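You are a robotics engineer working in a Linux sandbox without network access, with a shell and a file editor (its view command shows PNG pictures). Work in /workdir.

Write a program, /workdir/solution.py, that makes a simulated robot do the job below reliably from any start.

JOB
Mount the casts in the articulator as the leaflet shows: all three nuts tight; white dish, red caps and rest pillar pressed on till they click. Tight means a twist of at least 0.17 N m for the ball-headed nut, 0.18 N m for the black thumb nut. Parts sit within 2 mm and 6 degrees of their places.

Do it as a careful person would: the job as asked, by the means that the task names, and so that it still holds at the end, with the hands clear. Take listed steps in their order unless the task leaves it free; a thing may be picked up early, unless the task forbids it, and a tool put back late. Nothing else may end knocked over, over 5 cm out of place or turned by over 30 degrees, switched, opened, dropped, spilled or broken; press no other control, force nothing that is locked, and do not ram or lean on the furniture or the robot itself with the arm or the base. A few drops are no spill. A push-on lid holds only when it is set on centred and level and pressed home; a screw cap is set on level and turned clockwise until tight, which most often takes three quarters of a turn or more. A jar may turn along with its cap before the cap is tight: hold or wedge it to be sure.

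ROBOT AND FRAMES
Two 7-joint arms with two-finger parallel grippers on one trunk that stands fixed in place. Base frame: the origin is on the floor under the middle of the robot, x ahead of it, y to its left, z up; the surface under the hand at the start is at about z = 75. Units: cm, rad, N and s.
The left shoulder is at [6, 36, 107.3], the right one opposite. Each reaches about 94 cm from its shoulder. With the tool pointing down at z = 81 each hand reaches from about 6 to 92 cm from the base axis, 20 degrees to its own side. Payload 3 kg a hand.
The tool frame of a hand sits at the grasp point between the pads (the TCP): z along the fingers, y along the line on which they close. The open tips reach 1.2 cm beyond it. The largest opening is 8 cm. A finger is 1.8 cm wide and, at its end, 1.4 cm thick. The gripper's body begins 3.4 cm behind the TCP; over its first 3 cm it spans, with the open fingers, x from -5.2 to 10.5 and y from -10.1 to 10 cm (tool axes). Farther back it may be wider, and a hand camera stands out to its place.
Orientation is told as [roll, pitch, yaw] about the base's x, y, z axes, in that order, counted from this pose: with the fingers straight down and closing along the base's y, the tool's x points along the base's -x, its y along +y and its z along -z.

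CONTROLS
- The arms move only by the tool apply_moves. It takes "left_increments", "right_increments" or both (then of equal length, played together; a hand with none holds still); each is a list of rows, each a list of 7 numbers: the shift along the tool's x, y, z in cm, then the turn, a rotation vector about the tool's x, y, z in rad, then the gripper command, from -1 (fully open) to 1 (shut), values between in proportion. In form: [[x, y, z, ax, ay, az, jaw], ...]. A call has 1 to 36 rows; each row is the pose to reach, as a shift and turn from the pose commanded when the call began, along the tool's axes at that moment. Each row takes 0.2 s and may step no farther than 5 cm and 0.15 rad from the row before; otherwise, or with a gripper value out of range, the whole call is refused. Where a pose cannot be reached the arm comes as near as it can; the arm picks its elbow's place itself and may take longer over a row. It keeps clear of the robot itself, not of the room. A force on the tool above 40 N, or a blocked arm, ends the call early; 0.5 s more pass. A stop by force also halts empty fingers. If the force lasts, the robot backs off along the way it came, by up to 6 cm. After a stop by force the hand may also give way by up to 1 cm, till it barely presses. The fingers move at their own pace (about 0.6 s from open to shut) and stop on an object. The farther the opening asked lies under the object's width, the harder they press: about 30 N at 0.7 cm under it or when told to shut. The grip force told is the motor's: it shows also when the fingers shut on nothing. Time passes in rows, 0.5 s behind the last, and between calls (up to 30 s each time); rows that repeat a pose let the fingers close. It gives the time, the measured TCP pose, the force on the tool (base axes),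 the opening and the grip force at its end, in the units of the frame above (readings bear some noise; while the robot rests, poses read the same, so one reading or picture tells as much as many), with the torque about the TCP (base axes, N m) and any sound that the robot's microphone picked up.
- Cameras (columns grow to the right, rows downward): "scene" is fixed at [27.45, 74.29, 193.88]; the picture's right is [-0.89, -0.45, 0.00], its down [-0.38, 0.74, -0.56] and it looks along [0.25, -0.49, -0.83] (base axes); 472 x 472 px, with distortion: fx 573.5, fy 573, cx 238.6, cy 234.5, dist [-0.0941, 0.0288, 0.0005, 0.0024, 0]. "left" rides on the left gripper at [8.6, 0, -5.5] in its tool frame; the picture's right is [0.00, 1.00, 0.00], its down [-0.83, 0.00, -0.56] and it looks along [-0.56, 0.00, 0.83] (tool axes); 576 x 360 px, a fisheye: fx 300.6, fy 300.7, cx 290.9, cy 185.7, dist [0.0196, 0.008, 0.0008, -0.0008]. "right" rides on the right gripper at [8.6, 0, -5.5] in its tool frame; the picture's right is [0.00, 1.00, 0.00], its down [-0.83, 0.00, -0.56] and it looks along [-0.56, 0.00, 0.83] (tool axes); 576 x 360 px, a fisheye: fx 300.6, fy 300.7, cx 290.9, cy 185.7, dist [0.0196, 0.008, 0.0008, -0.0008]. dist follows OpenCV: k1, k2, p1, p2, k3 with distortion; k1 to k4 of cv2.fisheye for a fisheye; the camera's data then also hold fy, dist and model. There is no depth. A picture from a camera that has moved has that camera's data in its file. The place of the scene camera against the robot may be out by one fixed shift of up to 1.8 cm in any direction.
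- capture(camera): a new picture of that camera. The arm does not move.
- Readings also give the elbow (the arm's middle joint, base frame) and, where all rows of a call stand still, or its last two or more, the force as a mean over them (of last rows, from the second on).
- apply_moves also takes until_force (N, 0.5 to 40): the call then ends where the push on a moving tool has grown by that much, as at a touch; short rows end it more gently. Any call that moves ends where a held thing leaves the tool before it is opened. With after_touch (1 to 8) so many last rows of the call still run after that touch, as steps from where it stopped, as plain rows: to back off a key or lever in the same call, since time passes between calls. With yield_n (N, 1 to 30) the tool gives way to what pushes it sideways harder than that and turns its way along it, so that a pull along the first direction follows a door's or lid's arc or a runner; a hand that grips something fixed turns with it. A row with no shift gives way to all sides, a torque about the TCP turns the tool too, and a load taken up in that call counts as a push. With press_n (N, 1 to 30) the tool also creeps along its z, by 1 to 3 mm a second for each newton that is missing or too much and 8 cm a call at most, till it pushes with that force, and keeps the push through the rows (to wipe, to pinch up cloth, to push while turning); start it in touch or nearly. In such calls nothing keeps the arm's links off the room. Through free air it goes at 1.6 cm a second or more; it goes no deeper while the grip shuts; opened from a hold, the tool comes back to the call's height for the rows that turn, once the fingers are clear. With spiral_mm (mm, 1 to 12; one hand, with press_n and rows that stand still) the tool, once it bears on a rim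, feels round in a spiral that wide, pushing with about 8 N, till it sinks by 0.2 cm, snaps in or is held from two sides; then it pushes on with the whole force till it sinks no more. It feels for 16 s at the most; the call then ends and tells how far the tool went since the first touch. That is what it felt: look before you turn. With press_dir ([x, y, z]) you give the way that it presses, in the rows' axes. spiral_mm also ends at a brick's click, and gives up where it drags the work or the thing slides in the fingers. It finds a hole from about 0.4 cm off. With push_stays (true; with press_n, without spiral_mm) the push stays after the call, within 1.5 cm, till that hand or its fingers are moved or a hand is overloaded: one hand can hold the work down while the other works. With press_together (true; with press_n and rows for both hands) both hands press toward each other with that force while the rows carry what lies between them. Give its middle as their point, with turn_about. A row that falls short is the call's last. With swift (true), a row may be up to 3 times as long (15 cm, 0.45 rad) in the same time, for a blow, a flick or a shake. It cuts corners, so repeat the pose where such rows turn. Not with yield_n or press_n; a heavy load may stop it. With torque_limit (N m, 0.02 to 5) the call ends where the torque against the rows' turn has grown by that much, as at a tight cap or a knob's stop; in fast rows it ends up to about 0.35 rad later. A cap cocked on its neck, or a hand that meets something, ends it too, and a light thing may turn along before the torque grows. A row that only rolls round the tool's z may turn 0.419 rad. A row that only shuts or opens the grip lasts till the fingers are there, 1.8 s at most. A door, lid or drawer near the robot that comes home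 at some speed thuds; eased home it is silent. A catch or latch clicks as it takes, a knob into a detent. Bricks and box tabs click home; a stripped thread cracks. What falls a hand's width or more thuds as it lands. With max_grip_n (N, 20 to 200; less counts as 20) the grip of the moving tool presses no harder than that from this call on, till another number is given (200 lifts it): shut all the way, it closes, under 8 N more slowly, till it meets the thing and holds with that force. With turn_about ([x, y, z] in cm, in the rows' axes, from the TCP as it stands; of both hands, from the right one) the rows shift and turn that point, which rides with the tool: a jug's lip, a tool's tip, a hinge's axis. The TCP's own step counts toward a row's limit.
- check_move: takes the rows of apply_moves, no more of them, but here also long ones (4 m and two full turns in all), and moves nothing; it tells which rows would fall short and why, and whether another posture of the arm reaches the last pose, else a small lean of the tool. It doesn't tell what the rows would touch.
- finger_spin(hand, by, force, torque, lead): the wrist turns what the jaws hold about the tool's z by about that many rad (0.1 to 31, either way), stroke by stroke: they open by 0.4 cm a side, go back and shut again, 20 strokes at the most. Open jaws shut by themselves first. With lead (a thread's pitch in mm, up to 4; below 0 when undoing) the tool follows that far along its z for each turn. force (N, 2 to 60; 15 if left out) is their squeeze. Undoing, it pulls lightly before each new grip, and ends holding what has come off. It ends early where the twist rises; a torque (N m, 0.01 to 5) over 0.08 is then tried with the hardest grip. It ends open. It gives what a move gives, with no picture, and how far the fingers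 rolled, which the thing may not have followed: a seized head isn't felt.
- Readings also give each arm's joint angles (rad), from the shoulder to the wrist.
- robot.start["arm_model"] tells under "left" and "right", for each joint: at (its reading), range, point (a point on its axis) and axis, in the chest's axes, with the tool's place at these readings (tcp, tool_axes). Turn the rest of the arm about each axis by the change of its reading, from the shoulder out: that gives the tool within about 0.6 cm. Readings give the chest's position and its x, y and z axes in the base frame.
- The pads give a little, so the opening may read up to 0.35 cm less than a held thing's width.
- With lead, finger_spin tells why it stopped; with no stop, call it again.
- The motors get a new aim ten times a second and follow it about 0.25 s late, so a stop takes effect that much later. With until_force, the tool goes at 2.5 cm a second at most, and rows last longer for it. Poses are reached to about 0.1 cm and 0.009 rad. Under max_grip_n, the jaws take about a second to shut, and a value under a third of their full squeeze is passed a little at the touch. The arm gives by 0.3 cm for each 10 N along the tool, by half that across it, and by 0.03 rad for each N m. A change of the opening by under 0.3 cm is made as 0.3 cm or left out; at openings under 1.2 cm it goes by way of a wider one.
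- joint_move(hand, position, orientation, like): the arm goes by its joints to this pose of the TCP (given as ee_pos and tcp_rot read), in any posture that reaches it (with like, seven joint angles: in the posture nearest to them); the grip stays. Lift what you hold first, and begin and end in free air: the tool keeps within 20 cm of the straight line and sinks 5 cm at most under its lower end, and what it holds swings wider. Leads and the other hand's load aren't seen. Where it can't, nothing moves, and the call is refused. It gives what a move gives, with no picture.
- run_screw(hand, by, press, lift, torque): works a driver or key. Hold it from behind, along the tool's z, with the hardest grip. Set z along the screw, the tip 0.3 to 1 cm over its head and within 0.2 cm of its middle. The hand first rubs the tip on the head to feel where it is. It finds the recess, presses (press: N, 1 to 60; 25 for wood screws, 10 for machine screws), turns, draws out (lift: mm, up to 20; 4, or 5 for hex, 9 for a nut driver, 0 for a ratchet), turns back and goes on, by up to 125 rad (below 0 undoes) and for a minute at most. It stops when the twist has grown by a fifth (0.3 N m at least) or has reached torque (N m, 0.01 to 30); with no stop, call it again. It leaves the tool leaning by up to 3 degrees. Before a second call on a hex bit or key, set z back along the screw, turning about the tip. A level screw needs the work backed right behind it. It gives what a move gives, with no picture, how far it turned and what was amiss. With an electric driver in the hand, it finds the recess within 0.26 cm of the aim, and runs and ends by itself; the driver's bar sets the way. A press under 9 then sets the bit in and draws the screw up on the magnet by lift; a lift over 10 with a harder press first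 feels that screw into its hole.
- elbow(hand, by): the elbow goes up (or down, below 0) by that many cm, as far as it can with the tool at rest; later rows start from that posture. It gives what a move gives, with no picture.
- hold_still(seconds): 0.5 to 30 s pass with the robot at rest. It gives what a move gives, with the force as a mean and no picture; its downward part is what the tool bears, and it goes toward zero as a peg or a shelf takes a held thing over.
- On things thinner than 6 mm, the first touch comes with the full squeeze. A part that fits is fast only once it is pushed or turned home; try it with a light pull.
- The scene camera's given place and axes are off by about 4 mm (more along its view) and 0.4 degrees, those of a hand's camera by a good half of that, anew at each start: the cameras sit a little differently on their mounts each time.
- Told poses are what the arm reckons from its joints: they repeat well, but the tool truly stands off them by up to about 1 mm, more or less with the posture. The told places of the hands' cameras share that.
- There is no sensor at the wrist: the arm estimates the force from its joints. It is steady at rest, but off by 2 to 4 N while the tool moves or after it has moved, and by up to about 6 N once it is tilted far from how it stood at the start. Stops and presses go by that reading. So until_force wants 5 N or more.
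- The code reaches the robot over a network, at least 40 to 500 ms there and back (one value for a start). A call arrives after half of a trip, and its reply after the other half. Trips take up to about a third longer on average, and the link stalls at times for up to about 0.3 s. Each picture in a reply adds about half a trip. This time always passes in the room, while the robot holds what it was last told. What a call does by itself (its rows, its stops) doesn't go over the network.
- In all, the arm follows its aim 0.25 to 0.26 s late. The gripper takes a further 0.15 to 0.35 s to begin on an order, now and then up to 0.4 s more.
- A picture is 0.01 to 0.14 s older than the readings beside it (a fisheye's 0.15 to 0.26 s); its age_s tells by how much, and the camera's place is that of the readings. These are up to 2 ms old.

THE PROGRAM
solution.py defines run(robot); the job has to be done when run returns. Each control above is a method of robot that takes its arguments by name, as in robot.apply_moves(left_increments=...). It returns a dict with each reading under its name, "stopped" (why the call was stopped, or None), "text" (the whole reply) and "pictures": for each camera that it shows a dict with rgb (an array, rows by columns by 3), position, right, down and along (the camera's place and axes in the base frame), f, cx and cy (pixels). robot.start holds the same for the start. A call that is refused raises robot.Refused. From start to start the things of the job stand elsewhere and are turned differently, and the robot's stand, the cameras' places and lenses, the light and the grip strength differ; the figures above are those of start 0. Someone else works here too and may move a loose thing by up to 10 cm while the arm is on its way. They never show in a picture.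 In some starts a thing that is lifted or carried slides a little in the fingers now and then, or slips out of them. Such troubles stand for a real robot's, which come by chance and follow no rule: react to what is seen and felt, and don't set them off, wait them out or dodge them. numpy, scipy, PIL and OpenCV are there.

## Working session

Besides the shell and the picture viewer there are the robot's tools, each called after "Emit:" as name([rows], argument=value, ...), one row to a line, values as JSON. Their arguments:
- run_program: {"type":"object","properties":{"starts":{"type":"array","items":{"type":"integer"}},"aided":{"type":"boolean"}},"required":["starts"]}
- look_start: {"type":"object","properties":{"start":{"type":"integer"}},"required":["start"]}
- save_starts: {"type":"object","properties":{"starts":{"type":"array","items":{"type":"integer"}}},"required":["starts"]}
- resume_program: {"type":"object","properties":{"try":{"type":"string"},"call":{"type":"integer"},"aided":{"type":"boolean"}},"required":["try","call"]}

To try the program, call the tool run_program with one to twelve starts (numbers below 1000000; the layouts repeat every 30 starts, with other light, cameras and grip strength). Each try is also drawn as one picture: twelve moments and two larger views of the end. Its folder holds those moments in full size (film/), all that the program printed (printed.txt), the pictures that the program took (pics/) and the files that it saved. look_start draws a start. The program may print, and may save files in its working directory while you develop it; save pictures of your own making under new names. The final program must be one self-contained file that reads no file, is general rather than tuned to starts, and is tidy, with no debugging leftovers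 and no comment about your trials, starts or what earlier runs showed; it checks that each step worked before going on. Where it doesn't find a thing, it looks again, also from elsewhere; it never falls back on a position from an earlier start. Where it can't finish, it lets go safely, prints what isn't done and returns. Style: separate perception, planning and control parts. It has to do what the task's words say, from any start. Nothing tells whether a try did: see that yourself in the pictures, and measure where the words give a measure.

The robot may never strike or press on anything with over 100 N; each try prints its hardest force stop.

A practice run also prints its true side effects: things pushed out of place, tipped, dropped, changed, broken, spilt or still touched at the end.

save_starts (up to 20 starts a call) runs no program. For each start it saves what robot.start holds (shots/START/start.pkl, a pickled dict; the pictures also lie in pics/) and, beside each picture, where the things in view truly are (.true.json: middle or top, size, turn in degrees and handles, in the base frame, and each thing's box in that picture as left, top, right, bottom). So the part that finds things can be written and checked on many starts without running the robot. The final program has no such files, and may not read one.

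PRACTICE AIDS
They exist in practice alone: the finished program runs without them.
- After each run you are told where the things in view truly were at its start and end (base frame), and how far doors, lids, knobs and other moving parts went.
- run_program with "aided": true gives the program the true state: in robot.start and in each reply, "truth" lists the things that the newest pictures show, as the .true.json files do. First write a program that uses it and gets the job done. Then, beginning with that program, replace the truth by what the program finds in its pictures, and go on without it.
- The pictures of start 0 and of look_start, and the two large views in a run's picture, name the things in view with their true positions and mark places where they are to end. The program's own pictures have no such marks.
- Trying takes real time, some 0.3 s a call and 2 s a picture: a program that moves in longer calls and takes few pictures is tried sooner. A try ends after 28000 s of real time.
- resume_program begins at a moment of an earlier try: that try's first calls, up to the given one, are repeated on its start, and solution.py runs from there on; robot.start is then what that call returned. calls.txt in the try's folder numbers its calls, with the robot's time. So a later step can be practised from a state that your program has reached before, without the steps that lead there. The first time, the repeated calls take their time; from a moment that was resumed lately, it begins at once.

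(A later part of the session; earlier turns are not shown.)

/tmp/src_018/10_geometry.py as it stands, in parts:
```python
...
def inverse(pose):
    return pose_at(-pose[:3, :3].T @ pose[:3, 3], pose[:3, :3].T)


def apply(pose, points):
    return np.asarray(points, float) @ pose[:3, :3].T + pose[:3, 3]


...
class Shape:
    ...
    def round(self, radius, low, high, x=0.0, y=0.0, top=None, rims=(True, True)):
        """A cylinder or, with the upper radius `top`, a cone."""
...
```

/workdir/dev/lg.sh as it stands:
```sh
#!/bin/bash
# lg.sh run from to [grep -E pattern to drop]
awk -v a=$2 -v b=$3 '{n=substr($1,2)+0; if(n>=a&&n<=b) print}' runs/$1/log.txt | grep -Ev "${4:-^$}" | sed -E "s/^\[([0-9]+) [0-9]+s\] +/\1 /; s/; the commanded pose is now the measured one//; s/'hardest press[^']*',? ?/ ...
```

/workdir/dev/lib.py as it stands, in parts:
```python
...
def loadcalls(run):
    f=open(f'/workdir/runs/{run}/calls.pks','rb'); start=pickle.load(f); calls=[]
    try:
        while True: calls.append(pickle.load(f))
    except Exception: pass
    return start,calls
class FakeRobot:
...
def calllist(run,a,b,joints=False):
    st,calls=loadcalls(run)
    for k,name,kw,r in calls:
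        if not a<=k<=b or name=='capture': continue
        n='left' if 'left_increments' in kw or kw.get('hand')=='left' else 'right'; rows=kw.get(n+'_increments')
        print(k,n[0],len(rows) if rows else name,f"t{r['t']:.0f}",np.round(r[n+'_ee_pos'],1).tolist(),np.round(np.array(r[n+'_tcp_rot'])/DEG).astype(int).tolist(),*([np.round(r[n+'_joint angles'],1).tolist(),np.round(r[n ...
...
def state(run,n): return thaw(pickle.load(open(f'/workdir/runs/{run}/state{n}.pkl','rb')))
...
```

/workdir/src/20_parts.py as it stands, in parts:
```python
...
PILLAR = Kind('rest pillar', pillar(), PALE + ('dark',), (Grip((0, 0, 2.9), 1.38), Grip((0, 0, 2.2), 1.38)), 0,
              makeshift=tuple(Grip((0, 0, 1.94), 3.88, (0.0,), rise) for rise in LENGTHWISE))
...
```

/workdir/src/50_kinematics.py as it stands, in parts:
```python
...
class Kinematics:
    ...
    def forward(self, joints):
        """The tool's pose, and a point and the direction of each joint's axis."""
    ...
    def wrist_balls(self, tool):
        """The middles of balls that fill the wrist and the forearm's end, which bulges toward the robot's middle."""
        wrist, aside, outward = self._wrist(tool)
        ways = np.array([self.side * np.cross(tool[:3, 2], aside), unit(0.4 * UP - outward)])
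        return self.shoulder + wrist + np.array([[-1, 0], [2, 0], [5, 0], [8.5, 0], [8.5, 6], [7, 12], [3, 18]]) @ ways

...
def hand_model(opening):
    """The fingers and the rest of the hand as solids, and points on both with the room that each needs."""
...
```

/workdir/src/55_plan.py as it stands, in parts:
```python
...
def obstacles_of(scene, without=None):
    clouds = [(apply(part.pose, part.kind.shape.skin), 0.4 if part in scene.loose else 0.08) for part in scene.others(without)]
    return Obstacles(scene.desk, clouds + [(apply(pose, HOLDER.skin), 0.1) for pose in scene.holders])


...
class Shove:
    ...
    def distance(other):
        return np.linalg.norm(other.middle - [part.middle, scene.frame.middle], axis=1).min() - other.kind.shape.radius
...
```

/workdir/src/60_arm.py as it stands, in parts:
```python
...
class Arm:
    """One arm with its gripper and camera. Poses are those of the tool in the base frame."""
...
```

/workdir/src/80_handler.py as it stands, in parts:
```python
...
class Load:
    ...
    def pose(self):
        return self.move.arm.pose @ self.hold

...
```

```bash
cd /workdir; W=220 dev/lg.sh 025_start92 305 385 'hover|calibrated|  seat|joint_move'; python3 dev/sm.py 025
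```

```text
306 picked 5.83 16.6 hold-plan [-0.02,0,-0.02] [0,-0,-0.1]
308 held 0.65 g-0.3 [-0.04,-0.07,0.02] [0.6,-0.6,-0.9] [([59.7,3.8,86],-78,0)] [59.7,3.93,86.03]
308 frame 0.60 seen 1.00 [0.01,0.05,-0.02] [0,-0,0.2] [60.23 4.06 75.01 y-78.1 t0.1]
310 held 0.62 g-0.3 [-0.08,-0.06,0] [0.3,-0.8,-0.6] [([59.7,3.9,82.9],-79,1)] [59.75,4.01,82.84]
310 frame 0.57 seen 1.00 [0,-0.01,0.01] [0,0,0] [60.23 4.05 75.02 y-78.1 t0.1]
313 lower True [0.05,0.01,0.38] [-0,0.1,0.2] [-0.00 -0.46 5.86 y0.2 t0.1] [-0.7,0.8,2.3]
316 frame 0.58 seen 0.88 [-0,-0.03,-0.03] [-0.1,0,0] [60.23 4.02 74.99 y-78.1 t0]
316 mounted 0.71 n223 g-0.1 [-0.04 -0.55 5.80 y-0.4 t0.4] meant [-0.01 -0.51 5.87 y0 t0] [([0.01,-0.54,6.41],-79,0)]
316 == 9 blue cast t 870.4
316 plan 0.0s left direct open 6.8 at [-0.22,-0.06,3.75] lean 22.51 22.48 yaw 14.19 -63.08
320 find blue cast 1.1s 0.37 [89.93 39.56 75.01 y-2 t0.1] mid [89.92,39.25,77.19] 0.12 [([89.9,39.2,77.1],-2,0)]
320 plan 0.0s left direct open 6.8 at [-0.22,-0.06,3.75] lean 22.54 22.48 yaw 12.93 -63.08
322 recheck 0.37 [89.94,39.24,77.19] [89.95 39.54 75.00 y-2.1 t0.1]
325 lower False [0.01,0.02,-0.05] [0,0,0.2]  [-2.9,0.7,1.8]
328 !! SETBACK Setback('the fingers did not close right on the blue cast')
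328 plan 0.0s left direct open 6.8 at [-0.22,0.06,3.75] lean 22.5 22.48 yaw -17.08 -93.08
332 find blue cast 1.1s 0.35 [89.87 39.77 75.00 y-2.3 t0.1] mid [89.86,39.46,77.19] 0.24 [([89.9,39.4,77.1],-2,0)]
332 plan 0.0s left direct open 6.8 at [-0.22,0.06,3.75] lean 22.45 22.48 yaw -17.33 -93.08
334 recheck 0.35 [89.86,39.46,77.19] [89.87 39.77 75.01 y-2.2 t0.1]
337 lower False [0.05,-0.01,-0.05] [0.2,-0.2,-0.2]  [-1.7,0.1,2.3]
340 !! SETBACK Setback('the fingers did not close right on the blue cast')
340 plan none 0.0s
340 plan 0.2s left stop [64.94 57.18 75.00 y-75 t0]->[64.94 57.18 75.00 y-75 t0] open 6.8 at [-0.22,-0.22,3.94] lean 22.58 22.5 yaw 42.79 -30.0
344 find blue cast 1.2s 0.35 [90.19 40.02 75.00 y1.6 t0.1] mid [90.2,39.71,77.19] 0.42 [([90.2,39.6,77.1],1,0)]
344 plan none 0.0s
344 plan 0.1s left stop [63.45 54.10 75.00 y-90 t0]->[63.45 54.10 75.00 y-90 t0] open 6.8 at [-0.26,-0.15,3.72] lean 30.05 30 yaw 31.6 -60.0
346 recheck 0.35 [90.19,39.7,77.19] [90.19 40.01 75.00 y1.7 t0.1]
349 lower False [0.03,-0.05,-0.02] [-0.1,-0,0.4]  [-1.3,1.1,2.1]
352 !! SETBACK Setback('the fingers did not close right on the blue cast')
352 plan none 0.0s
352 plan 0.1s left stop [49.94 31.68 75.80 y-75 t0]->[49.94 31.68 75.80 y-75 t0] open 6.8 at [-0.33,0.33,4] lean 29.92 30 yaw -43.34 -120.0
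356 find blue cast 1.4s 0.33 [89.31 39.81 75.00 y23.4 t0] mid [89.43,39.54,77.19] 0.78 [([89.5,39.5,77.1],23,0)]
356 plan none 0.0s
356 plan 0.1s left stop [49.91 31.75 75.80 y-60 t0]->[49.91 31.75 75.80 y-60 t0] open 6.8 at [-0.15,0.27,3.94] lean 22.47 22.5 yaw -36.59 -120.0
358 recheck 0.33 [89.45,39.54,77.19] [89.33 39.82 75.00 y23.2 t0.1]
361 lower False [-0.01,0.03,0.03] [-0,-0.1,0.3]  [-4.1,-0.7,4.3]
363 picked 4.9 42.5 hold-plan [0,-0.02,0.06] [0.4,0.1,0.2]
365 lower True [0.07,-0.12,0.86] [-0.1,-0.2,-0] [-29.13 -4.35 0.80 y17.8 t0.1] [0.6,0.3,1.7]
367 plan 0.0s left direct open 7.6 at [0,0.7,2.4] lean 0 0.02 yaw 30 11.92
371 find blue cast 1.6s 0.59 [49.93 31.60 75.80 y-60.9 t0.1] mid [49.67,31.46,77.99] 0.14 [([49.7,31.4,77.9],-61,0)]
371 plan 0.0s left direct open 7.6 at [0,0.7,2.4] lean 0.1 0.02 yaw 29.06 11.92
373 recheck 0.59 [49.67,31.46,77.99] [49.94 31.61 75.80 y-60.7 t0.1]
376 lower False [-0.02,0,0.02] [-0.1,-0.1,-0.1]  [0.3,-0.1,2.1]
378 picked 5.76 42.4 hold-plan [-0.02,0.01,0.02] [-0.2,0.1,0.3]
380 held 0.40 g-0.3 [0.01,0.03,0.05] [0.2,-0.2,0.5] [([59.9,4,88.2],-78,0)] [59.95,4.01,88.15]
380 frame 0.73 seen 0.55 [0.01,0.05,0] [0.1,0,-0.3] [60.24 4.07 75.00 y-78.3 t0.1]
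382 held 0.41 g-0.2 [0,0.01,0.04] [-0.1,0,0.5] [([60,3.9,85.2],-78,1)] [59.97,3.96,85.18]
382 frame 0.73 seen 0.49 [-0.01,-0.01,-0] [-0.1,0,0.1] [60.23 4.06 74.99 y-78.2 t0.1]
385 lower True [-0.04,0.02,0.39] [0,0.1,-0.2] [-0.03 -0.07 6.52 y-0.2 t0.1] [-1.9,1,2.6]
025_start101 [266 883s scene['rest pil 0.00 0,0'] scene[] way:red cap stop |0@81 snap |1@105 STOP118(stopped in row 4 (left hand): the held thing left the t) 
  !!118 'left arm stopped on its way (stopped in row 4 (left hand): held thing left tool; commanded pose is now measur
 stop |2@146 |3@167 |4@188 JJ STOP203(stopped in row 11 (left hand): the held thing left the ) 
  !!203 'left arm stopped on its way (stopped in row 11 (left hand): held thing left tool; commanded pose is now measu
 stop JJJJ 
  !!235 'left arm stopped on its way (it fell short)')
 J 
  !!241 'left arm stopped on its way (it fell short)')
 
  !!246 'left arm stopped on its way (it fell short)')
 
  !!251 'left arm stopped on its way (it fell short)')
 
  !!256 'left arm stopped on its way (it fell short)')
 
  !!261 'left arm stopped on its way (it fell short)')
 
  !!266 'left arm stopped on its way (it fell short)')

025_start105 [695 3292s scene[] way:wax bite stop way:thumb nut stop JJ |0@90 snap |1@114 |2@136 |3@157 |4@178 stop s12.5 s12.5 T10.0 |5@244 stop s12.5 s12.5 T9.25 |6@292 JJ |7@317 |8@338 |9@360 |10@381 |11@403 |12@425 STOP437(stopped in row 11 (right hand): the held thing left the) thud 
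  !!437 'right arm stopped on its way (stopped in row 11 (right hand): held thing left tool; commanded pose is now mea
 stop lowfind444:0.09 lowfind444:0.14 lowfind448:0.06 stop |13@484 s12.5 s12.5 T9.37 T0.38 |14@540 snap |15@563 STOP576(stopped in row 10 (right hand): the held thing left the) 
  !!576 'right arm stopped on its way (stopped in row 10 (right hand): held thing left tool; commanded pose is now mea
 stop JJ snap |16@639 stop p27 p30 snap |17@679 |finished@695
025_start108 [549 2729s scene[] |0@56 spiral snap |1@80 |2@102 |3@123 |4@144 STOP157(stopped in row 7 (right hand): the held thing left the ) 
  !!157 'right arm stopped on its way (stopped in row 7 (right hand): held thing left tool; commanded pose is now meas
 s12.5 s12.5 T9.76 |5@197 J s12.5 s12.5 T8.99 |6@234 |7@256 |8@277 |9@298 spiral |10@320 |11@341 |12@363 |13@384 JJ s12.5 s12.5 T9.43 T0.56 |14@442 snap |15@465 JJ snap |16@491 stop p27 p30 snap |17@531 |finished@547 J
025_start109 [606 2862s scene[] way:thumb nut stop |0@70 spiral snap |1@94 
  !!105 'post has slipped out of fingers')
 |2@131 |3@152 |4@173 s12.5 s12.5 T9.48 |5@207 s12.5 s12.5 T9.27 |6@241 JJJJ |7@268 lowfind273:0.20 lowfind273:0.20 |8@298 |9@319 |10@340 STOP352(stopped in row 8 (left hand): the held thing left the t) 
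  !!352 'left arm stopped on its way (stopped in row 8 (left hand): held thing left tool; commanded pose is now measur
 |11@380 |12@402 |13@423 s12.5 s12.5 T9.09 T0.84 |14@477 snap |15@500 snap |16@523 stop p27 p30 
  !!568 'rest pillar is not home')
 snap p27 |17@592 |finished@606
025_start113 [576 2850s scene[] |0@40 snap |1@64 |2@86 |3@107 |4@128 stop s12.5 s12.5 T9.36 |5@178 s12.5 s12.5 T9.16 |6@211 JJ |7@236 |8@261 |9@283 |10@304 |11@326 stop JJ |12@366 |13@388 stop s12.5 s12.5 T9.09 T0.84 |14@457 snap |15@480 snap |16@503 stop JJJ snap p27 |17@562 |finished@576
025_start115 [604 2826s scene[] way:wax bite stop |0@71 snap |1@94 |2@116 |3@137 |4@158 s12.5 s12.5 T9.46 |5@195 J 
  !!203 'ball-headed nut has moved')
 stop s12.5 s12.5 T9.34 |6@256 |7@278 |8@299 |9@321 |10@343 |11@364 |12@386 |13@407 s12.5 s12.5 T8.99 T0.84 |14@462 snap |15@485 JJJJ snap |16@514 stop 
  !!528 'hands had no room to move rest pillar')
 stop JJ p27 snap p30 |17@586 |finished@602 J
025_start92 [722 3210s scene['rest pil 0.00 0,0'] scene[] way:rest pillar stop |0@98 snap |1@121 |2@143 |3@164 |4@185 s12.5 s12.5 T9.44 |5@218 s12.5 s12.5 T9.01 |6@252 |7@274 |8@295 |9@316 
  !!328 'fingers did not close right on blue cast')
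 
  !!340 'fingers did not close right on blue cast')
 stop 
  !!352 'fingers did not close right on blue cast')
 stop |10@388 JJJ |11@413 |12@435 |13@456 s12.5 s12.5 T9.36 T0.65 |14@508 snap p27 |15@532 snap |16@555 stop J 
  !!565 'left arm stopped on its way (it fell short)')
 stop 
  !!572 'left arm stopped on its way (it fell short)')
 stop JJ stop JJ 
  !!600 'left arm stopped on its way (it fell short)')
 stop 
  !!607 'left arm stopped on its way (it fell short)')
 stop JJ stop JJ 
  !!635 'left arm stopped on its way (it fell short)')
 stop JJ stop J 
  !!648 'left arm stopped on its way (it fell short)')
 stop JJ stop J 
  681 ARMPRESS 45 N left [50.60 -14.50 79.89 y-115.7 t142.4] [36.92, 31.91, 117.09]
 p27 snap p30 |17@708 |finished@722
025_start94 [643 2959s scene[] way:orange plate stop way:rest pillar stop lowfind46:0.28 stop JJJJ |0@92 snap |1@115 lowfind120:0.29 |2@137 |3@158 |4@179 JJ s12.5 s12.5 T9.36 |5@217 J 
  !!225 'ball-headed nut has moved')
 stop s12.5 s12.5 T9.44 |6@277 |7@299 |8@320 |9@341 stop 
  !!347 'blue cast has moved')
 stop lowfind351:0.26 stop |10@383 |11@404 |12@426 |13@426 stop s12.5 s12.5 T11.9 T0.56 |14@495 snap |15@519 JJ snap |16@546 p27 p30 snap |17@571 
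  !!578 'pin is not in its guide')
 J |finished@641 J
```

```bash
cd /workdir/dev; export OMP_NUM_THREADS=1 OPENBLAS_NUM_THREADS=1; python3 -c "
from lib import *
calllist('025_start92',323,328)
calllist('025_start92',336,340)
calllist('025_start92',348,352)
calllist('025_start92',670,686,True)
st,calls=loadcalls('025_start92')
for k,name,kw,r in calls:
    if k in(681,682): print(k, '\n'.join(l for l in r['text'].split('\n') if not l.startswith(('right','truth','chest','left_')))[:1600])
"; cd ..; W=220 dev/lg.sh 025_start92 670 690 'hover|calibrated|  seat'; W=220 dev/lg.sh 025_start109 555 592 'hover|calibrated|  seat|joint_move'; W=220 dev/lg.sh 025_start115 514 560 'hover|calibrated|  seat|joint_move'
```

```text
323 l 2 t884 [89.7, 39.4, 81.6] [0, -22, 13] [-1.2, 0.8, 1.9] 6.82 
324 l 2 t885 [89.7, 39.4, 81.4] [0, -23, 12] [-2.1, 0.7, 1.1] 6.82 
325 l 6 t887 [89.7, 39.5, 78.7] [0, -23, 13] [-2.9, 0.7, 1.8] 6.82 
326 l 3 t889 [89.7, 39.5, 78.7] [0, -23, 13] [-2.2, 1.1, 1.8] 5.87 
327 l 3 t891 [89.7, 39.5, 78.7] [0, -23, 13] [-2.6, 1.4, 1.7] 6.77 
328 l 1 t892 [89.7, 39.5, 82.0] [0, -23, 13] [-1.4, -0.1, 0.1] 6.77 
336 l 2 t902 [89.7, 39.9, 81.4] [0, -23, -18] [-1.0, -0.2, 1.9] 6.77 
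337 l 6 t904 [89.7, 39.8, 78.7] [0, -23, -18] [-1.7, 0.1, 2.3] 6.77 
338 l 3 t906 [89.7, 39.8, 78.9] [0, -23, -17] [-2.3, 1.6, 3.5] 5.51 
339 l 3 t907 [89.7, 39.8, 78.7] [0, -23, -17] [-1.1, -0.1, 0.0] 6.82 
340 l 1 t908 [89.6, 39.8, 81.8] [0, -23, -17] [-2.7, -0.1, -0.4] 6.82 
348 l 2 t919 [89.9, 39.9, 81.3] [0, -30, 31] [-1.4, 0.5, 2.8] 6.8 
349 l 6 t921 [90.0, 39.8, 78.7] [0, -30, 32] [-1.3, 1.1, 2.1] 6.8 
350 l 3 t923 [90.0, 39.8, 79.0] [0, -30, 32] [-3.8, 2.7, 3.8] 5.54 
351 l 3 t924 [89.9, 39.8, 78.8] [0, -30, 32] [-0.2, 1.3, 0.7] 6.84 
352 l 1 t925 [89.9, 39.9, 81.8] [0, -30, 32] [-3.1, 1.6, 0.4] 6.84 
671 l 2 t1625 [49.4, -16.8, 83.2] [0, 0, -120] [0.7, 0.7, 0.2, 1.7, -0.2, 0.8, -1.1] [26, 17, 126] 
672 l joint_move t1627 [49.4, -16.8, 83.2] [0, 0, -120] [0.4, 0.8, 0.6, 1.6, -0.6, 0.9, -0.9] [30, 21, 124] 
673 l 12 t1630 [48.6, -16.9, 79.9] [0, 45, -151] [0.8, 0.9, 0.3, 1.6, -1.2, 1.1, -0.8] [24, 13, 122] 
675 l 2 t1632 [48.6, -16.9, 79.5] [0, 45, -151] [0.8, 0.9, 0.3, 1.6, -1.2, 1.1, -0.8] [24, 13, 122] 
676 l 2 t1633 [48.6, -16.9, 79.1] [0, 45, -151] [0.9, 0.9, 0.2, 1.6, -1.2, 1.1, -0.8] [24, 12, 121] 
677 l 4 t1634 [48.6, -16.8, 77.4] [0, 45, -151] [0.9, 0.9, 0.2, 1.6, -1.2, 1.1, -0.8] [24, 12, 120] 
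678 l 3 t1636 [48.6, -16.9, 77.5] [1, 45, -150] [0.9, 0.9, 0.2, 1.6, -1.2, 1.1, -0.8] [24, 12, 120] 
679 l 2 t1637 [48.6, -16.9, 78.9] [1, 45, -150] [0.9, 0.9, 0.2, 1.6, -1.2, 1.1, -0.8] [24, 13, 121] 
680 l 18 t1642 [50.1, -14.1, 80.6] [0, -38, -120] [-0.1, 1.1, 0.9, 1.8, -0.2, 0.5, -1.4] [37, 32, 118] 
681 l 8 t1644 [50.6, -14.5, 79.9] [2, -38, -121] [-0.1, 1.1, 0.9, 1.8, -0.3, 0.5, -1.4] [37, 32, 117] row 8 (left hand): the arm was blocked (hand on s
682 l 3 t1646 [50.6, -14.4, 79.8] [1, -37, -121] [-0.1, 1.1, 0.9, 1.8, -0.3, 0.5, -1.4] [37, 32, 117] 
683 l 4 t1647 [50.4, -14.4, 84.9] [1, -37, -121] [-0.1, 1.0, 1.0, 1.8, -0.2, 0.6, -1.4] [36, 33, 120] 
684 l 12 t1650 [49.6, -15.2, 84.3] [0, 0, -90] [0.5, 0.7, 0.4, 1.7, -0.4, 0.8, -0.5] [28, 21, 126] 
686 l 13 t1654 [49.2, -15.0, 84.3] [0, 0, -165] [0.3, 0.8, 0.7, 1.7, -0.6, 0.9, -1.7] [30, 23, 125] 
681 t: 1644.0
left joints allow a turn about the tool's z of: [2.618, -4.189]
the left wrist leant on something, up to 45 N
hardest press of base, trunk or arm so far: 45 N
stops so far: 1
stopped in row 8 (left hand): the arm was blocked (hand on something outside); the commanded pose is now the measured one
682 t: 1645.5
left joints allow a turn about the tool's z of: [2.618, -4.189]
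the left wrist leant on something, up to 11 N
hardest press of base, trunk or arm so far: 45 N
stops so far: 1
670 find rest pillar 1.0s 0.48 [51.38 -15.37 76.53 y122.4 t90] mid [49.69,-16.31,76.53] 0.1 []
670 plan none 0.1s
670 plan 0.2s left stop [49.78 -14.68 75.89 y-30 t7.5]->[49.65 -14.90 75.80 y-30 t0] open 3.18 at [0,1,3.2] lean 45 37.5 yaw -151.06 -120.0
672 joint_move None None [18.20 -14.63 8.24 y-41.9 t0.2] 3.22 [0.3,0.4,-0.1]
674 recheck 0.48 [49.69,-16.29,76.54] [51.39 -15.36 76.54 y-61.1 t90]
677 lower False [-0.03,0.05,-0.1] [0,0.2,0.3]  [-2,0.9,4.7]
679 picked 1.36 43.4 hold-plan [0.05,0.01,-0.05] [0,0.3,0.5]
681 ARMPRESS 45 N left [50.60 -14.50 79.89 y-115.7 t142.4] [36.92,31.91,117.09]
681 lower True [0.53,-0.32,1.5] [-0.7,-1.2,0.2] [16.62 -13.29 1.65 y48.2 t7.9] [-1.4,-2.2,1.4]
683 plan 0.2s left direct open 3.18 at [0,0,3.2] lean 0 0.03 yaw -165 11.68
687 find rest pillar 0.9s 0.46 [50.38 -14.81 75.80 y-93.2 t0] mid [50.38,-14.81,77.74] 0.73 []
687 plan 0.1s left direct open 3.18 at [0,0,3.2] lean 0.03 0.03 yaw -33.24 11.68
689 recheck 0.46 [50.38,-14.82,77.74] [50.38 -14.82 75.80 y-99.8 t0]
556 lower False [0.09,-0,0.29] [0.2,-0.5,-0] [0.02 5.66 12.21 y75 t0.5] [1.7,-0.1,3.6]
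557 press 20 [] None [-0.02 5.82 11.96 y75 t0.4] 90.08 [1.4,-1,19.9] [0.11,0.13,0] []
558 press 27 [] None [-0.04 5.95 11.91 y75 t0.6] 90.03 [1.6,-2.2,26.5] [0.02,0.14,0.05] []
559 press 30 [] None [-0.04 6.02 11.88 y75 t0.6] 90.00 [1.7,-2.2,29.5] [0.01,0.14,0.05] []
560 lower True [0.18,0,2.09] [0.1,-0.2,0] [-0.02 6.21 11.97 y75 t0.9] [-1.9,0,3.1]
566 lower False [0.12,0.01,0.31] [0.2,-0.3,-0.1]  [0.1,0.6,5.2]
568 frame 0.59 seen 0.86 [0.03,-0.02,-0.01] [0,0.2,0.2] [60.06 -4.12 74.92 y-80.6 t0]
568 mounted 0.75 n110 g-0.5 [-0.02 5.53 12.27 y75 t4.1] meant [0.00 5.54 12.32 y75 t0] []
568 !! SETBACK Setback('the rest pillar is not home')
568 plan 0.2s right direct open 3.18 at [0,0,3.2] lean 4.16 0.04 yaw 24.38 9.38
572 find rest pillar 0.8s 0.57 [65.56 -3.12 87.14 y-5.7 t3.7] mid [65.67,-3.08,89.07] 0.09 []
572 plan 0.1s right direct open 3.18 at [0,0,3.2] lean 3.68 0.04 yaw 20.19 9.38
574 recheck 0.57 [65.69,-3.17,89.1] [65.58 -3.20 87.17 y112.9 t3.4]
577 lower False [0.04,0.06,0.05] [0,-0.1,-0.2]  [-1.6,0.6,-0.2]
579 picked 1.36 43.9 hold-plan [0.07,0,0.08] [-0,0.1,-0.2]
581 held 0.88 g0 [-0.03,-0.01,-0.01] [-0.2,0.5,0] [] [65.57,-3.19,93.94]
581 frame 0.66 seen 0.88 [0.02,0.03,0.01] [-0,-0.1,-0.3] [60.08 -4.09 74.93 y-80.9 t0]
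583 held 0.78 g-0 [-0.04,-0,-0.02] [-0.3,0.6,0] [] [65.55,-3.17,90.81]
583 frame 0.62 seen 0.88 [0.01,-0.02,-0.04] [-0,-0,0.2] [60.09 -4.11 74.90 y-80.7 t0.1]
586 lower False [0.12,0.04,0.26] [-0.1,-0.1,-0.1] [-0.01 5.64 12.18 y179.9 t0.1] [1.4,0.5,4.1]
587 press 20 [] None [-0.06 5.84 11.93 y179.9 t0.3] 90.10 [1.1,-0.6,20.6] [-0.14,0.1,-0.1] []
588 HEARD snap
588 press 27 [] None [-0.03 6.02 11.79 y179.9 t0.6] 89.96 [3.8,-0.6,26.7] [-0.04,0.16,-0.2] ['heard: snap',]
592 frame 0.64 seen 0.84 [-0.03,0.02,0.01] [0.1,-0,-0.3] [60.06 -4.09 74.91 y-81 t0.1]
592 mounted 0.77 n117 g-0.2 [0.00 5.50 12.29 y180 t1.6] meant [0.00 5.52 12.32 y180 t0] []
592 == 17 plumb t 1403.6
514 frame 0.56 seen 0.52 [-0.04,0.04,0.05] [-0.1,-0,0.1] [57.04 7.90 74.86 y-89.9 t0.1]
514 mounted 0.77 n83 g-0.7 [4.55 5.56 12.25 y-15 t1.6] meant [4.62 5.53 12.33 y-15 t0] []
514 == 16 rest pillar t 1304.8
514 plan none 0.1s
514 plan 0.6s right stop [60.79 -25.76 76.54 y143.4 t90]->[60.79 -25.76 76.54 y143.4 t90] open 4.58 at [-0.24,1.02,1.94] lean 15 15 yaw -66.6 -36.6
518 find rest pillar 0.7s 0.34 [60.86 -38.43 75.74 y123.3 t90] mid [62.49,-37.38,75.74] 0.27 []
518 plan none 0.1s
518 plan none 0.2s
518 plan none 0.1s
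518 plan none 0.2s
518 plan none 0.2s
518 plan none 0.1s
522 find rest pillar 1.0s 0.40 [60.88 -38.43 75.74 y-56.7 t90] mid [62.5,-37.36,75.74] 0.02 []
522 plan none 0.1s
522 plan none 0.3s
522 plan none 0.1s
522 plan none 0.1s
522 plan none 0.2s
522 plan none 0.2s
522 shove 1.3s ('right','[58.69 -36.34 76.71 y75 t160]','[63.13 -37.53 76.71 y75 t160]')
526 lower False [0.02,-0.05,-0.01] [-0.3,-0.5,-0]  [2,-1.9,0.7]
527 lower True [-2.58,0.72,0.07] [-0.3,-0.5,-0]  [0.9,-0.1,1.1]
528 !! SETBACK Setback('the hands had no room to move the rest pillar')
528 plan none 0.2s
528 plan 0.4s right stop [62.48 -24.38 76.53 y150 t90]->[62.48 -24.38 76.53 y150 t90] open 2.08 at [0,0.98,1.82] lean 7.51 7.5 yaw 33.3 60.0
532 find rest pillar 0.9s 0.36 [61.91 -38.91 75.73 y-51.2 t90] mid [63.44,-37.72,75.73] 0.93 []
532 plan none 0.1s
532 plan 0.3s right stop [62.48 -25.88 76.53 y150 t90]->[62.48 -25.88 76.53 y150 t90] open 2.08 at [0,1.02,1.96] lean 14.98 15 yaw 37.81 60.0
534 recheck 0.36 [63.44,-37.72,75.73] [61.91 -38.91 75.73 y127.8 t89.9]
537 lower False [-0.02,-0.01,-0.04] [0.1,0.1,-0]  [-0.1,-2.6,0.1]
539 picked 1.26 38.9 hold-plan [-0.02,-0,-0.06] [0.2,0,0]
541 lower True [0.04,0.02,0.74] [-0.3,-0.1,-0.2] [33.75 5.42 1.60 y-120.7 t90.1] [1.6,-2.5,0.3]
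543 plan none 0.2s
543 plan 0.1s right stop [63.45 -22.95 75.89 y-180 t7.5]->[63.45 -22.70 75.80 y-180 t0] open 3.18 at [0,1,3.2] lean 45 37.5 yaw 60 90.0
547 find rest pillar 1.1s 0.45 [62.56 -25.85 76.53 y-28 t90] mid [63.53,-24.17,76.53] 0.09 []
547 plan none 0.1s
547 plan 0.1s right stop [63.45 -22.95 75.89 y-180 t7.5]->[63.45 -22.70 75.80 y-180 t0] open 3.18 at [0,1,3.2] lean 44.96 37.5 yaw 59.78 90.0
549 recheck 0.45 [63.48,-24.16,76.53] [62.49 -25.83 76.53 y149.4 t90]
552 lower False [0.09,-0.03,-0.01] [0.2,0,-0.3]  [0.2,-1.4,-2.4]
554 picked 1.37 38.9 hold-plan [0.03,-0.02,-0.01] [0.3,0.2,-0.1]
559 lower True [-0,-0.09,0.73] [0.1,-0.1,-0.2] [30.98 6.36 0.89 y-90.4 t7.5] [1.7,-3.1,1.4]
```

```bash
cd /workdir/dev; export OMP_NUM_THREADS=1 OPENBLAS_NUM_THREADS=1; cat > t43.py <<'E'
from lib import *
run='025_start92'; st,calls=loadcalls(run); R={k:r for k,n,kw,r in calls}
scene=state(run,16); arm=Arm(FakeRobot(st),'left'); kin=arm.kinematics
pil=[p for p in scene.loose if p.kind is PILLAR][0]; obs=obstacles_of(scene,pil)
for k in (680,681):
    arm.reply=R[k]; tool,piv,dirs=kin.forward(arm.joints); print(k,piv.round(1).tolist(),tool[:3,3].round(1))
    print(' balls',kin.wrist_balls(arm.pose).round(1).tolist())
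    for name,p in zip(['j5','j6','j7'],piv[4:]):
        d=np.linalg.norm(obs.points-p,axis=1); print('  ',name,d.min().round(1),obs.points[d.argmin()].round(1))
    for b in kin.wrist_balls(arm.pose):
        d=np.linalg.norm(obs.points-b,axis=1); print('   ball',d.min().round(1),obs.points[d.argmin()].round(1))
    loc=apply(inverse(arm.pose),obs.points); f,rest,_,_=hand_model(1.4); d=rest.distance(loc); print(' rest',d.min(),obs.points[d.argmin()].round(1),loc[d.argmin()].round(1))
    for nm in ('incisal pin','upper articulator frame','lower articulator frame'):
        print([ (t['name'],t['centre'],t['tilt']) for t in R[k].get('truth') or [] if t['name']==nm])
    print(apply(inverse(arm.pose),piv[4:]).round(1), (dirs[4:]@arm.pose[:3,:3]).round(2))
for k in (686,687,689,691,693):
    if k in R: print(k,[ (t['name'][:9],t['centre'],t['tilt']) for t in R[k].get('truth') or [] if t['name'] in ('incisal pin','upper articulator frame','lower articulator frame')])
E
python3 t43.py
```

```text
680 [[6.0, 36.0, 107.3], [6.0, 36.0, 107.3], [33.7, 38.7, 122.2], [36.7, 32.4, 117.8], [49.4, 2.3, 96.1], [49.4, 2.3, 96.1], [53.1, -8.8, 88.5]] [ 50.  -14.1  80.6]
 balls [[48.7, 1.3, 97.4], [47.8, -1.0, 99.2], [47.0, -3.2, 101.0], [46.1, -5.8, 103.1], [41.6, -2.4, 105.4], [37.7, 2.1, 106.7], [34.3, 8.5, 106.5]]
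   j5 7.0 [53.3  2.4 90.3]
   j6 7.0 [53.3  2.4 90.3]
   j7 9.8 [53.1  0.9 87.3]
   ball 8.6 [53.3  2.4 90.3]
   ball 11.0 [53.3  2.3 90.3]
   ball 13.6 [53.3  2.3 90.3]
   ball 16.8 [53.3  2.3 90.3]
   ball 19.6 [53.3  2.3 90.3]
   ball 22.7 [53.3  2.4 90.3]
   ball 25.6 [53.3  2.9 90.3]
 rest 1.4448314 [54.1  1.9 90.3] [  6.7  -4.5 -17.3]
[('incisal pin', [53.9, 2.6, 84.1], 4)]
[('upper articulator frame', [59.9, 3.8, 87.3], 0)]
[('lower articulator frame', [60.0, 3.9, 76.5], 0)]
[[  1.6  -8.7 -20.7]
 [  1.6  -8.7 -20.7]
 [  0.1  -0.  -10. ]] [[ 0.09 -0.49 -0.87]
 [ 0.99  0.17  0.  ]
 [ 0.    0.   -1.  ]]
681 [[6.0, 36.0, 107.3], [6.0, 36.0, 107.3], [34.1, 38.3, 121.6], [36.9, 32.0, 117.1], [49.6, 1.9, 95.2], [49.6, 1.9, 95.2], [53.5, -9.1, 87.8]] [ 50.6 -14.5  79.9]
 balls [[48.8, 1.0, 96.5], [48.0, -1.3, 98.3], [47.2, -3.5, 100.2], [46.2, -6.1, 102.3], [41.8, -2.7, 104.5], [37.8, 1.8, 105.8], [34.5, 8.2, 105.6]]
   j5 6.2 [53.3  2.4 90.3]
   j6 6.2 [53.3  2.4 90.3]
   j7 10.0 [53.1  0.9 87.3]
   ball 7.8 [53.3  2.4 90.3]
   ball 10.3 [53.3  2.3 90.3]
   ball 13.0 [53.3  2.3 90.3]
   ball 16.3 [53.3  2.3 90.3]
   ball 19.0 [53.3  2.3 90.3]
   ball 21.9 [53.3  2.4 90.3]
   ball 24.9 [53.3  2.9 90.3]
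 rest 1.1659079 [54.1  1.9 90.3] [  6.2  -4.9 -18. ]
[('incisal pin', [54.0, 2.5, 84.1], 5)]
[('upper articulator frame', [60.1, 3.8, 87.3], 1)]
[('lower articulator frame', [60.0, 3.9, 76.5], 0)]
[[  1.4  -8.7 -20.7]
 [  1.4  -8.7 -20.7]
 [  0.   -0.  -10. ]] [[ 0.08 -0.47 -0.88]
 [ 0.99  0.16  0.  ]
 [ 0.    0.   -1.  ]]
686 [('lower art', [60.0, 3.9, 76.5], 0), ('upper art', [60.0, 3.8, 87.3], 0), ('incisal p', [54.0, 2.5, 84.1], 4)]
687 [('lower art', [60.0, 3.9, 76.5], 0), ('upper art', [60.0, 3.8, 87.3], 0), ('incisal p', [54.0, 2.5, 84.1], 4)]
689 [('lower art', [60.0, 3.9, 76.5], 0), ('upper art', [60.0, 3.8, 87.3], 0), ('incisal p', [54.0, 2.5, 84.1], 4)]
691 [('lower art', [60.0, 3.9, 76.5], 0), ('upper art', [60.0, 3.8, 87.3], 0), ('incisal p', [54.0, 2.5, 84.1], 4)]
693 [('lower art', [60.0, 3.9, 76.5], 0), ('upper art', [60.0, 3.8, 87.3], 0), ('incisal p', [54.0, 2.5, 84.1], 4)]
```

```bash
cd /workdir/dev; cat t10.py t19.py t27.py t36.py | cut -c1-260
```

```text
from lib import *
import time
def chain(arms,scene,part,step):
    out=[]; t0=time.time()
    stops=0
    for _ in range(7):
        m=Planner(arms,scene,part).toward(scene.frame.pose@scene.place_of(step),step.twist>0,stops)
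        if not m:
            b=part_that_blocks(arms,scene,part,lambda p:p.toward(scene.frame.pose@scene.place_of(step),step.twist>0,stops))
            if b:
                m=Planner(arms,scene,b).stopover(); out.append(f'clear {b.kind.name} {m and m.settled[:2,3].round()}')
                if not m: break
                b.pose=m.settled; continue
            s=shove_for(arms,scene,part)
            if not s: out.append('NONE'); break
            d=(s.end-s.start)[:3,3]; out.append(f'shove {s.arm.name[0]} {d[:2].round()} lean {np.arccos(-s.start[2,2])/DEG:.0f}'); part.pose=shifted(part.pose,d-.6*unit(d)); continue
        a,b=part.pose@m.grasp,m.target@m.grasp
        out.append(f"{m.arm.name[0]} {np.arccos(-a[2,2])/DEG*np.sign(a[2,0]):.0f}/{np.arccos(-b[2,2])/DEG*np.sign(b[2,0]):.0f} z{m.grasp[2,3]:.1f}"+('' if m.settled is None else f' t{tilt_of(m.settled)/DEG:.0f}@{m.target[0,3]:.0f},{m.target[1,3]:.0f}')+(' NOVI
        if m.settled is None: break
        part.pose=steadied(part.kind,m.settled); stops+=1
    return ' | '.join(out)+f' {time.time()-t0:.0f}s'
if __name__=='__main__':
    rng=np.random.default_rng(1)
    for run,n,kind in(('018_start45',2,POST),('018_start42',1,POST),('018_start42',12,PIN),('018_start60',12,PIN)):
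        st,_=loadcalls(run); arms=[Arm(FakeRobot(st),h) for h in('left','right')]
        for trial in range(6):
            scene=state(run,n); part=[p for p in scene.loose if p.kind is kind][0]; obs=obstacles_of(scene,part); home=part.middle
            while True:
                place=home+rng.uniform(.1,1)*(scene.frame.middle-home)+rng.normal(0,4,3); yaw=rng.uniform(0,6.3)
                if run=='018_start45' and trial==0: place,yaw=np.array([71.05,-7.1,0]),210*DEG
                part.pose=steadied(kind,pose_at([*place[:2],scene.desk.level(place)],about_z(yaw))@kind.rests[1])
                if obs.admit_part(kind.shape,shifted(part.pose,.1*UP),0.0) or (run=='018_start45' and trial==0): break
            print(run,kind.name,place[:2].round(),round(yaw/DEG),'d%.0f'%np.linalg.norm((place-scene.frame.middle)[:2]),chain(arms,scene,part,LEAFLET[n]))
from synth import *
import t10
for s in map(int,sys.argv[1:]):
    arms,scene=synth(s); print(s,'\n    '.join(whole(arms,scene)),flush=True)
from synth import *
import t10
for run in sys.argv[1:]:
    st,_=loadcalls(run); arms=[Arm(FakeRobot(st),h) for h in('left','right')]; scene=state(run,0)
    print(run,'\n    '.join(whole(arms,scene)),flush=True)
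"""drops near where the part lay (as natural slips do); one kind"""
from t10 import *
import warnings; warnings.simplefilter('ignore')
rng=np.random.default_rng(int(sys.argv[1])); steps=[int(v) for v in sys.argv[2].split(',')]; N=int(sys.argv[3]); tot=0
for run in sys.argv[4:]:
    st,_=loadcalls(run); arms=[Arm(FakeRobot(st),h) for h in('left','right')]
    for n in steps:
        step=LEAFLET[n]; kind=step.kind
        for trial in range(N):
            scene=state(run,n); part=min([p for p in scene.loose if p.kind is kind],key=lambda p:np.linalg.norm(p.middle-scene.frame.middle)); obs=obstacles_of(scene,part); home=part.middle
            r=rng.integers(len(kind.rests)) if kind.shape.radius<2.6 else 1 if kind.slender else 0
            while True:
                place=home+rng.uniform(0,.7)*(scene.frame.middle-home)+rng.normal(0,2.5,3); yaw=rng.uniform(0,6.3)
                part.pose=steadied(kind,pose_at([*place[:2],scene.desk.level(place)],about_z(yaw))@kind.rests[r])
                if obs.admit_part(kind.shape,shifted(part.pose,.1*UP),0.0) and scene.desk.furniture.distance(apply(part.pose,kind.shape.skin)+.1*UP).min()>0: break
            t=tilt_of(part.pose); pose=part.pose.copy(); c=chain(arms,scene,part,step); tot+=1
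            if 'NONE' in c or c.count('|')>3 or 'NOVIEW' in c:
                print(run[4:],n,kind.name,ps(pose),place[:2].round(),apply(inverse(scene.frame.pose),place)[:2].round(),c[:150],flush=True)
                pickle.dump((run,n,pose),open(f'/tmp/case_{run[9:]}_{n}_{trial}.pkl','wb'))
print(tot)
```

```bash
cd /workdir; ls; ls src dev; wc -l src/*; cat dev/options.txt; cat dev/build.sh
```

```text
__pycache__
dev
pics
runs
shots
solution.py
src
start0
view
dev:
base.py
build.sh
cam.py
drops.py
e.py
e40.py
e41.py
ed.py
err_left.pkl
errs.pkl
hooks.py
ikfit.py
leaf.py
lg.sh
lib.py
meas1.py
meas2.py
meas3.py
meas4.py
meas5.py
mont.py
options.txt
p1.py
p10.py
p11.py
p12.py
p13.py
p14.py
p15.py
p16.py
p17.py
p18.py
p19.py
p2.py
p20.py
p3.py
p4.py
p5.py
p6.py
p7.py
p8.py
p9.py
recorder.py
sm.py
synth.py
t1.py
t10.py
t11.py
t12.py
t13.py
t14.py
t15.py
t16.py
t17.py
t18.py
t19.py
t2.py
t20.py
t21.py
t22.py
t23.py
t24.py
t25.py
t26.py
t27.py
t28.py
t29.py
t3.py
t30.py
t31.py
t32.py
t33.py
t34.py
t35.py
t36.py
t4.py
t40.py
t41.py
t42.py
t43.py
t5.py
t6.py
t7.py
t8.py
t9.py
truth.py
x_back.py
x_phys.py
x_survey.py

src:
00_head.py
10_geometry.py
20_parts.py
30_camera.py
35_desk.py
40_finder.py
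50_kinematics.py
55_plan.py
60_arm.py
70_lookout.py
80_handler.py
90_job.py
    15 src/00_head.py
   285 src/10_geometry.py
   271 src/20_parts.py
   276 src/30_camera.py
   167 src/35_desk.py
   380 src/40_finder.py
   248 src/50_kinematics.py
   386 src/55_plan.py
   177 src/60_arm.py
   159 src/70_lookout.py
   298 src/80_handler.py
   204 src/90_job.py
  2866 total
dropmap {(50.65, 32.66, 101.58): {'fakepin': [1]}}
#!/bin/bash
# build.sh [dev files...]: concatenates src/*.py and the given dev files into solution.py
cd /workdir; cat src/*.py > solution.py
if [ $# -gt 0 ]; then python3 -c "print('OPTIONS =', repr(open('dev/options.txt').read()))" >> solution.py; cat "$@" >> solution.py; fi
python3 -m py_compile solution.py && wc -l solution.py
```

```bash
cd /workdir; cat src/60_arm*
```

```text
# =============================================================================
# Control: one arm
# =============================================================================

class Setback(Exception):
    """A step did not go as planned; it may be tried again after a new look."""


class Failure(Exception):
    """The job can't be finished."""


class Arm:
    """One arm with its gripper and camera. Poses are those of the tool in the base frame."""

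    def __init__(self, robot, name):
        self.robot, self.name = robot, name
        self.kinematics = Kinematics(robot.start, name)
        self.side = self.kinematics.side
        self.camera = Camera()
        self.jaw, self.parked, self.clicked = -1.0, False, False
        self.reply = robot.start
        self.aim = self.pose        # the pose last commanded, from which rows are counted
        self.mount = inverse(self.pose) @ Picture(robot.start['pictures'][name], self.pose, self.opening, self.camera).told

    def _reading(self, key):
        return self.reply[f'{self.name}_{key}']

    @property
    def pose(self):
        return pose_at(self._reading('ee_pos'), Rotation.from_euler('xyz', self._reading('tcp_rot')).as_matrix() @ DOWN)

    @property
    def yaw(self):
        return yaw_of(self.pose[:3, :3] @ DOWN.T)

    @property
    def opening(self):
        return self._reading('gripper_width')

    @property
    def grip_force(self):
        return self._reading('finger_force')

    @property
    def joints(self):
        return np.array(self._reading('joint angles'))

    def call(self, control, **arguments):
        self.reply = getattr(self.robot, control)(**arguments)
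        self.aim, self.parked = self.pose, False
        self.clicked |= any(sound in str(self.reply.get('heard')) for sound in ('snap', 'click'))
        return self.reply

    def rows(self, poses, **options):
        """Runs through the poses, one a row. Returns why it stopped early, if it did."""
        rows = [[*map(float, local[:3, 3]), *map(float, turn_of(local)), float(self.jaw)]
                for local in (inverse(self.aim) @ pose for pose in poses)]
        stopped = self.call('apply_moves', **{f'{self.name}_increments': rows}, **options)['stopped']
        distance, angle = gap_between(self.pose, poses[-1])
        if not stopped and 'press_n' not in options and distance < 0.25 and angle < 0.03:
            self.aim = blend(poses[-1], self.pose, 0.35)
        return stopped

    def follow(self, goals, step=4.0, spin=0.14, rest=0, **options):
        """Goes in straight lines through the goals. Returns why it stopped early, if it did."""
        shortfalls = 0
        while True:
            poses, last = [], self.aim
            for goal in goals:
                distance, angle = gap_between(last, goal)
                count = int(np.ceil(max(distance / step, angle / spin) - 1e-3))
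                poses += [blend(last, goal, (k + 1) / count) for k in range(count)]
                last = goal
            poses += [last] * max(rest, 1 - len(poses))
            batch, goals = poses[:36], poses[36:]
            stopped = self.rows(batch, **options)
            if stopped:
                return stopped
            distance, angle = gap_between(self.pose, batch[-1])
            if distance > 0.5 or angle > 0.04:
                shortfalls, goals = shortfalls + 1, goals or [last]
            if not goals or shortfalls == 3:
                return 'it fell short' if goals else None

    def go(self, goals, **options):
        stopped = self.follow(goals, **options)
        if stopped:
            raise Setback(f'the {self.name} arm stopped on its way ({stopped})')

    def travel(self, goal, obstacles, load=None):
        """Goes to the goal over whatever stands between, first swinging the elbow to where it will keep clear."""
        opening = self.opening if load else max(self.opening, 4 * (1 - self.jaw))
        if not load and abs(self.joints[4]) > 2.1:
            self.unflip()

        def way():
            return route(self.kinematics, self.pose, self.joints[6], goal, obstacles, opening, load)
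        poses = way()
        for _ in range(2):
            if not better_posture(self.kinematics, self.joints, poses, obstacles):
                break
            lift = next((h for h in range(8) if obstacles.admit(shifted(self.pose, UP * h), opening, 2.0, load)), 8)
            self.go([shifted(self.pose, UP * lift)], rest=1)
            self.swing_elbow(better_posture(self.kinematics, self.joints, way(), obstacles))
            poses = way()
        self.go(poses, rest=1)

    def unflip(self):
        """Takes a wrist that has flipped over back to its usual posture, high over the desk."""
        position, pitch = [55.0, 20.0 * self.side, 106.0], 0.25
        self.follow([pose_at(place, self.pose[:3, :3]) for place in ([*self.pose[:2, 3], position[2]], position)], rest=1)
        usual = self.kinematics.posture(tool_pose(position, 0, pitch))
        self.call('joint_move', hand=self.name, position=position, orientation=[0.0, pitch, 0.0], like=usual.tolist())

    def swing_elbow(self, postures):
        """Goes through the postures, as far as the robot allows, with the tool where it is."""
        here = {'position': self._reading('ee_pos'), 'orientation': self._reading('tcp_rot')}
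        with suppress(self.robot.Refused):
            for posture in postures:
                self.call('joint_move', hand=self.name, like=posture.tolist(), **here)

    def rise(self, lift):
        self.follow([raised(self.pose, lift)], step=2.0, rest=1)

    def park(self, obstacles=None):
        """Goes to the arm's own side, out of the other's way."""
        if not self.parked:
            rest = tool_pose([47, 48 if self.side > 0 else -36, 104], 0, 0.25)
            self.aim_jaws(8.0)
            self.travel(rest, obstacles) if obstacles else self.go([rest], rest=1)
            self.parked = True

    def settle(self, goal):
        """Goes to the goal through free air, and takes out what an earlier push has left of an error."""
        self.go(sweep_to(self.kinematics, self.pose, self.joints[6], goal)[1:], rest=1)
        for _ in range(2):
            if gap_between(self.pose, goal)[0] > 0.08:
                self.aim = self.pose
                self.go([goal], rest=1)

    def hover(self, goal):
        """Comes down on the goal from a little higher, taking out what the arm lags on the way."""
        for lift in (0.25, 0.0):
            self.aim = self.pose
            self.go([shifted(goal, UP * lift)], step=1.5, rest=1)
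        self.aim = self.pose

    def lower(self, goal, step=0.2, force=8):
        """Goes gently toward the goal. Returns whether it touched something on the way."""
        stopped = self.follow([goal], step=step, until_force=force)
        return stopped is not None

    def press(self, force, poses=None, **options):
        """Pushes straight down with this force, standing still or going through the poses."""
        down = -self.aim[2, :3]
        return self.rows(poses or [self.aim] * 7, press_n=force, press_dir=down.tolist(), **options)

    def spin(self, angle, squeeze, torque, pitch):
        """Turns what lies between the fingers clockwise, stroke by stroke. Returns why it stopped early, if it did."""
        stopped = self.call('finger_spin', hand=self.name, by=angle, force=squeeze, torque=torque, lead=10 * pitch)['stopped']
        self.aim_jaws(self.opening)
        return stopped

    def aim_jaws(self, opening):
        """Sets the opening that the fingers take up with the next rows."""
        self.jaw = float(np.clip(1 - opening / 4, -1, 1))

    def set_jaws(self, opening, **options):
        self.aim_jaws(opening)
        return self.rows([self.aim] * 3, **options)

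    def picture(self):
        reply = self.robot.capture(camera=self.name)
        return Picture(reply['pictures'][self.name], self.pose, self.opening, self.camera)
```

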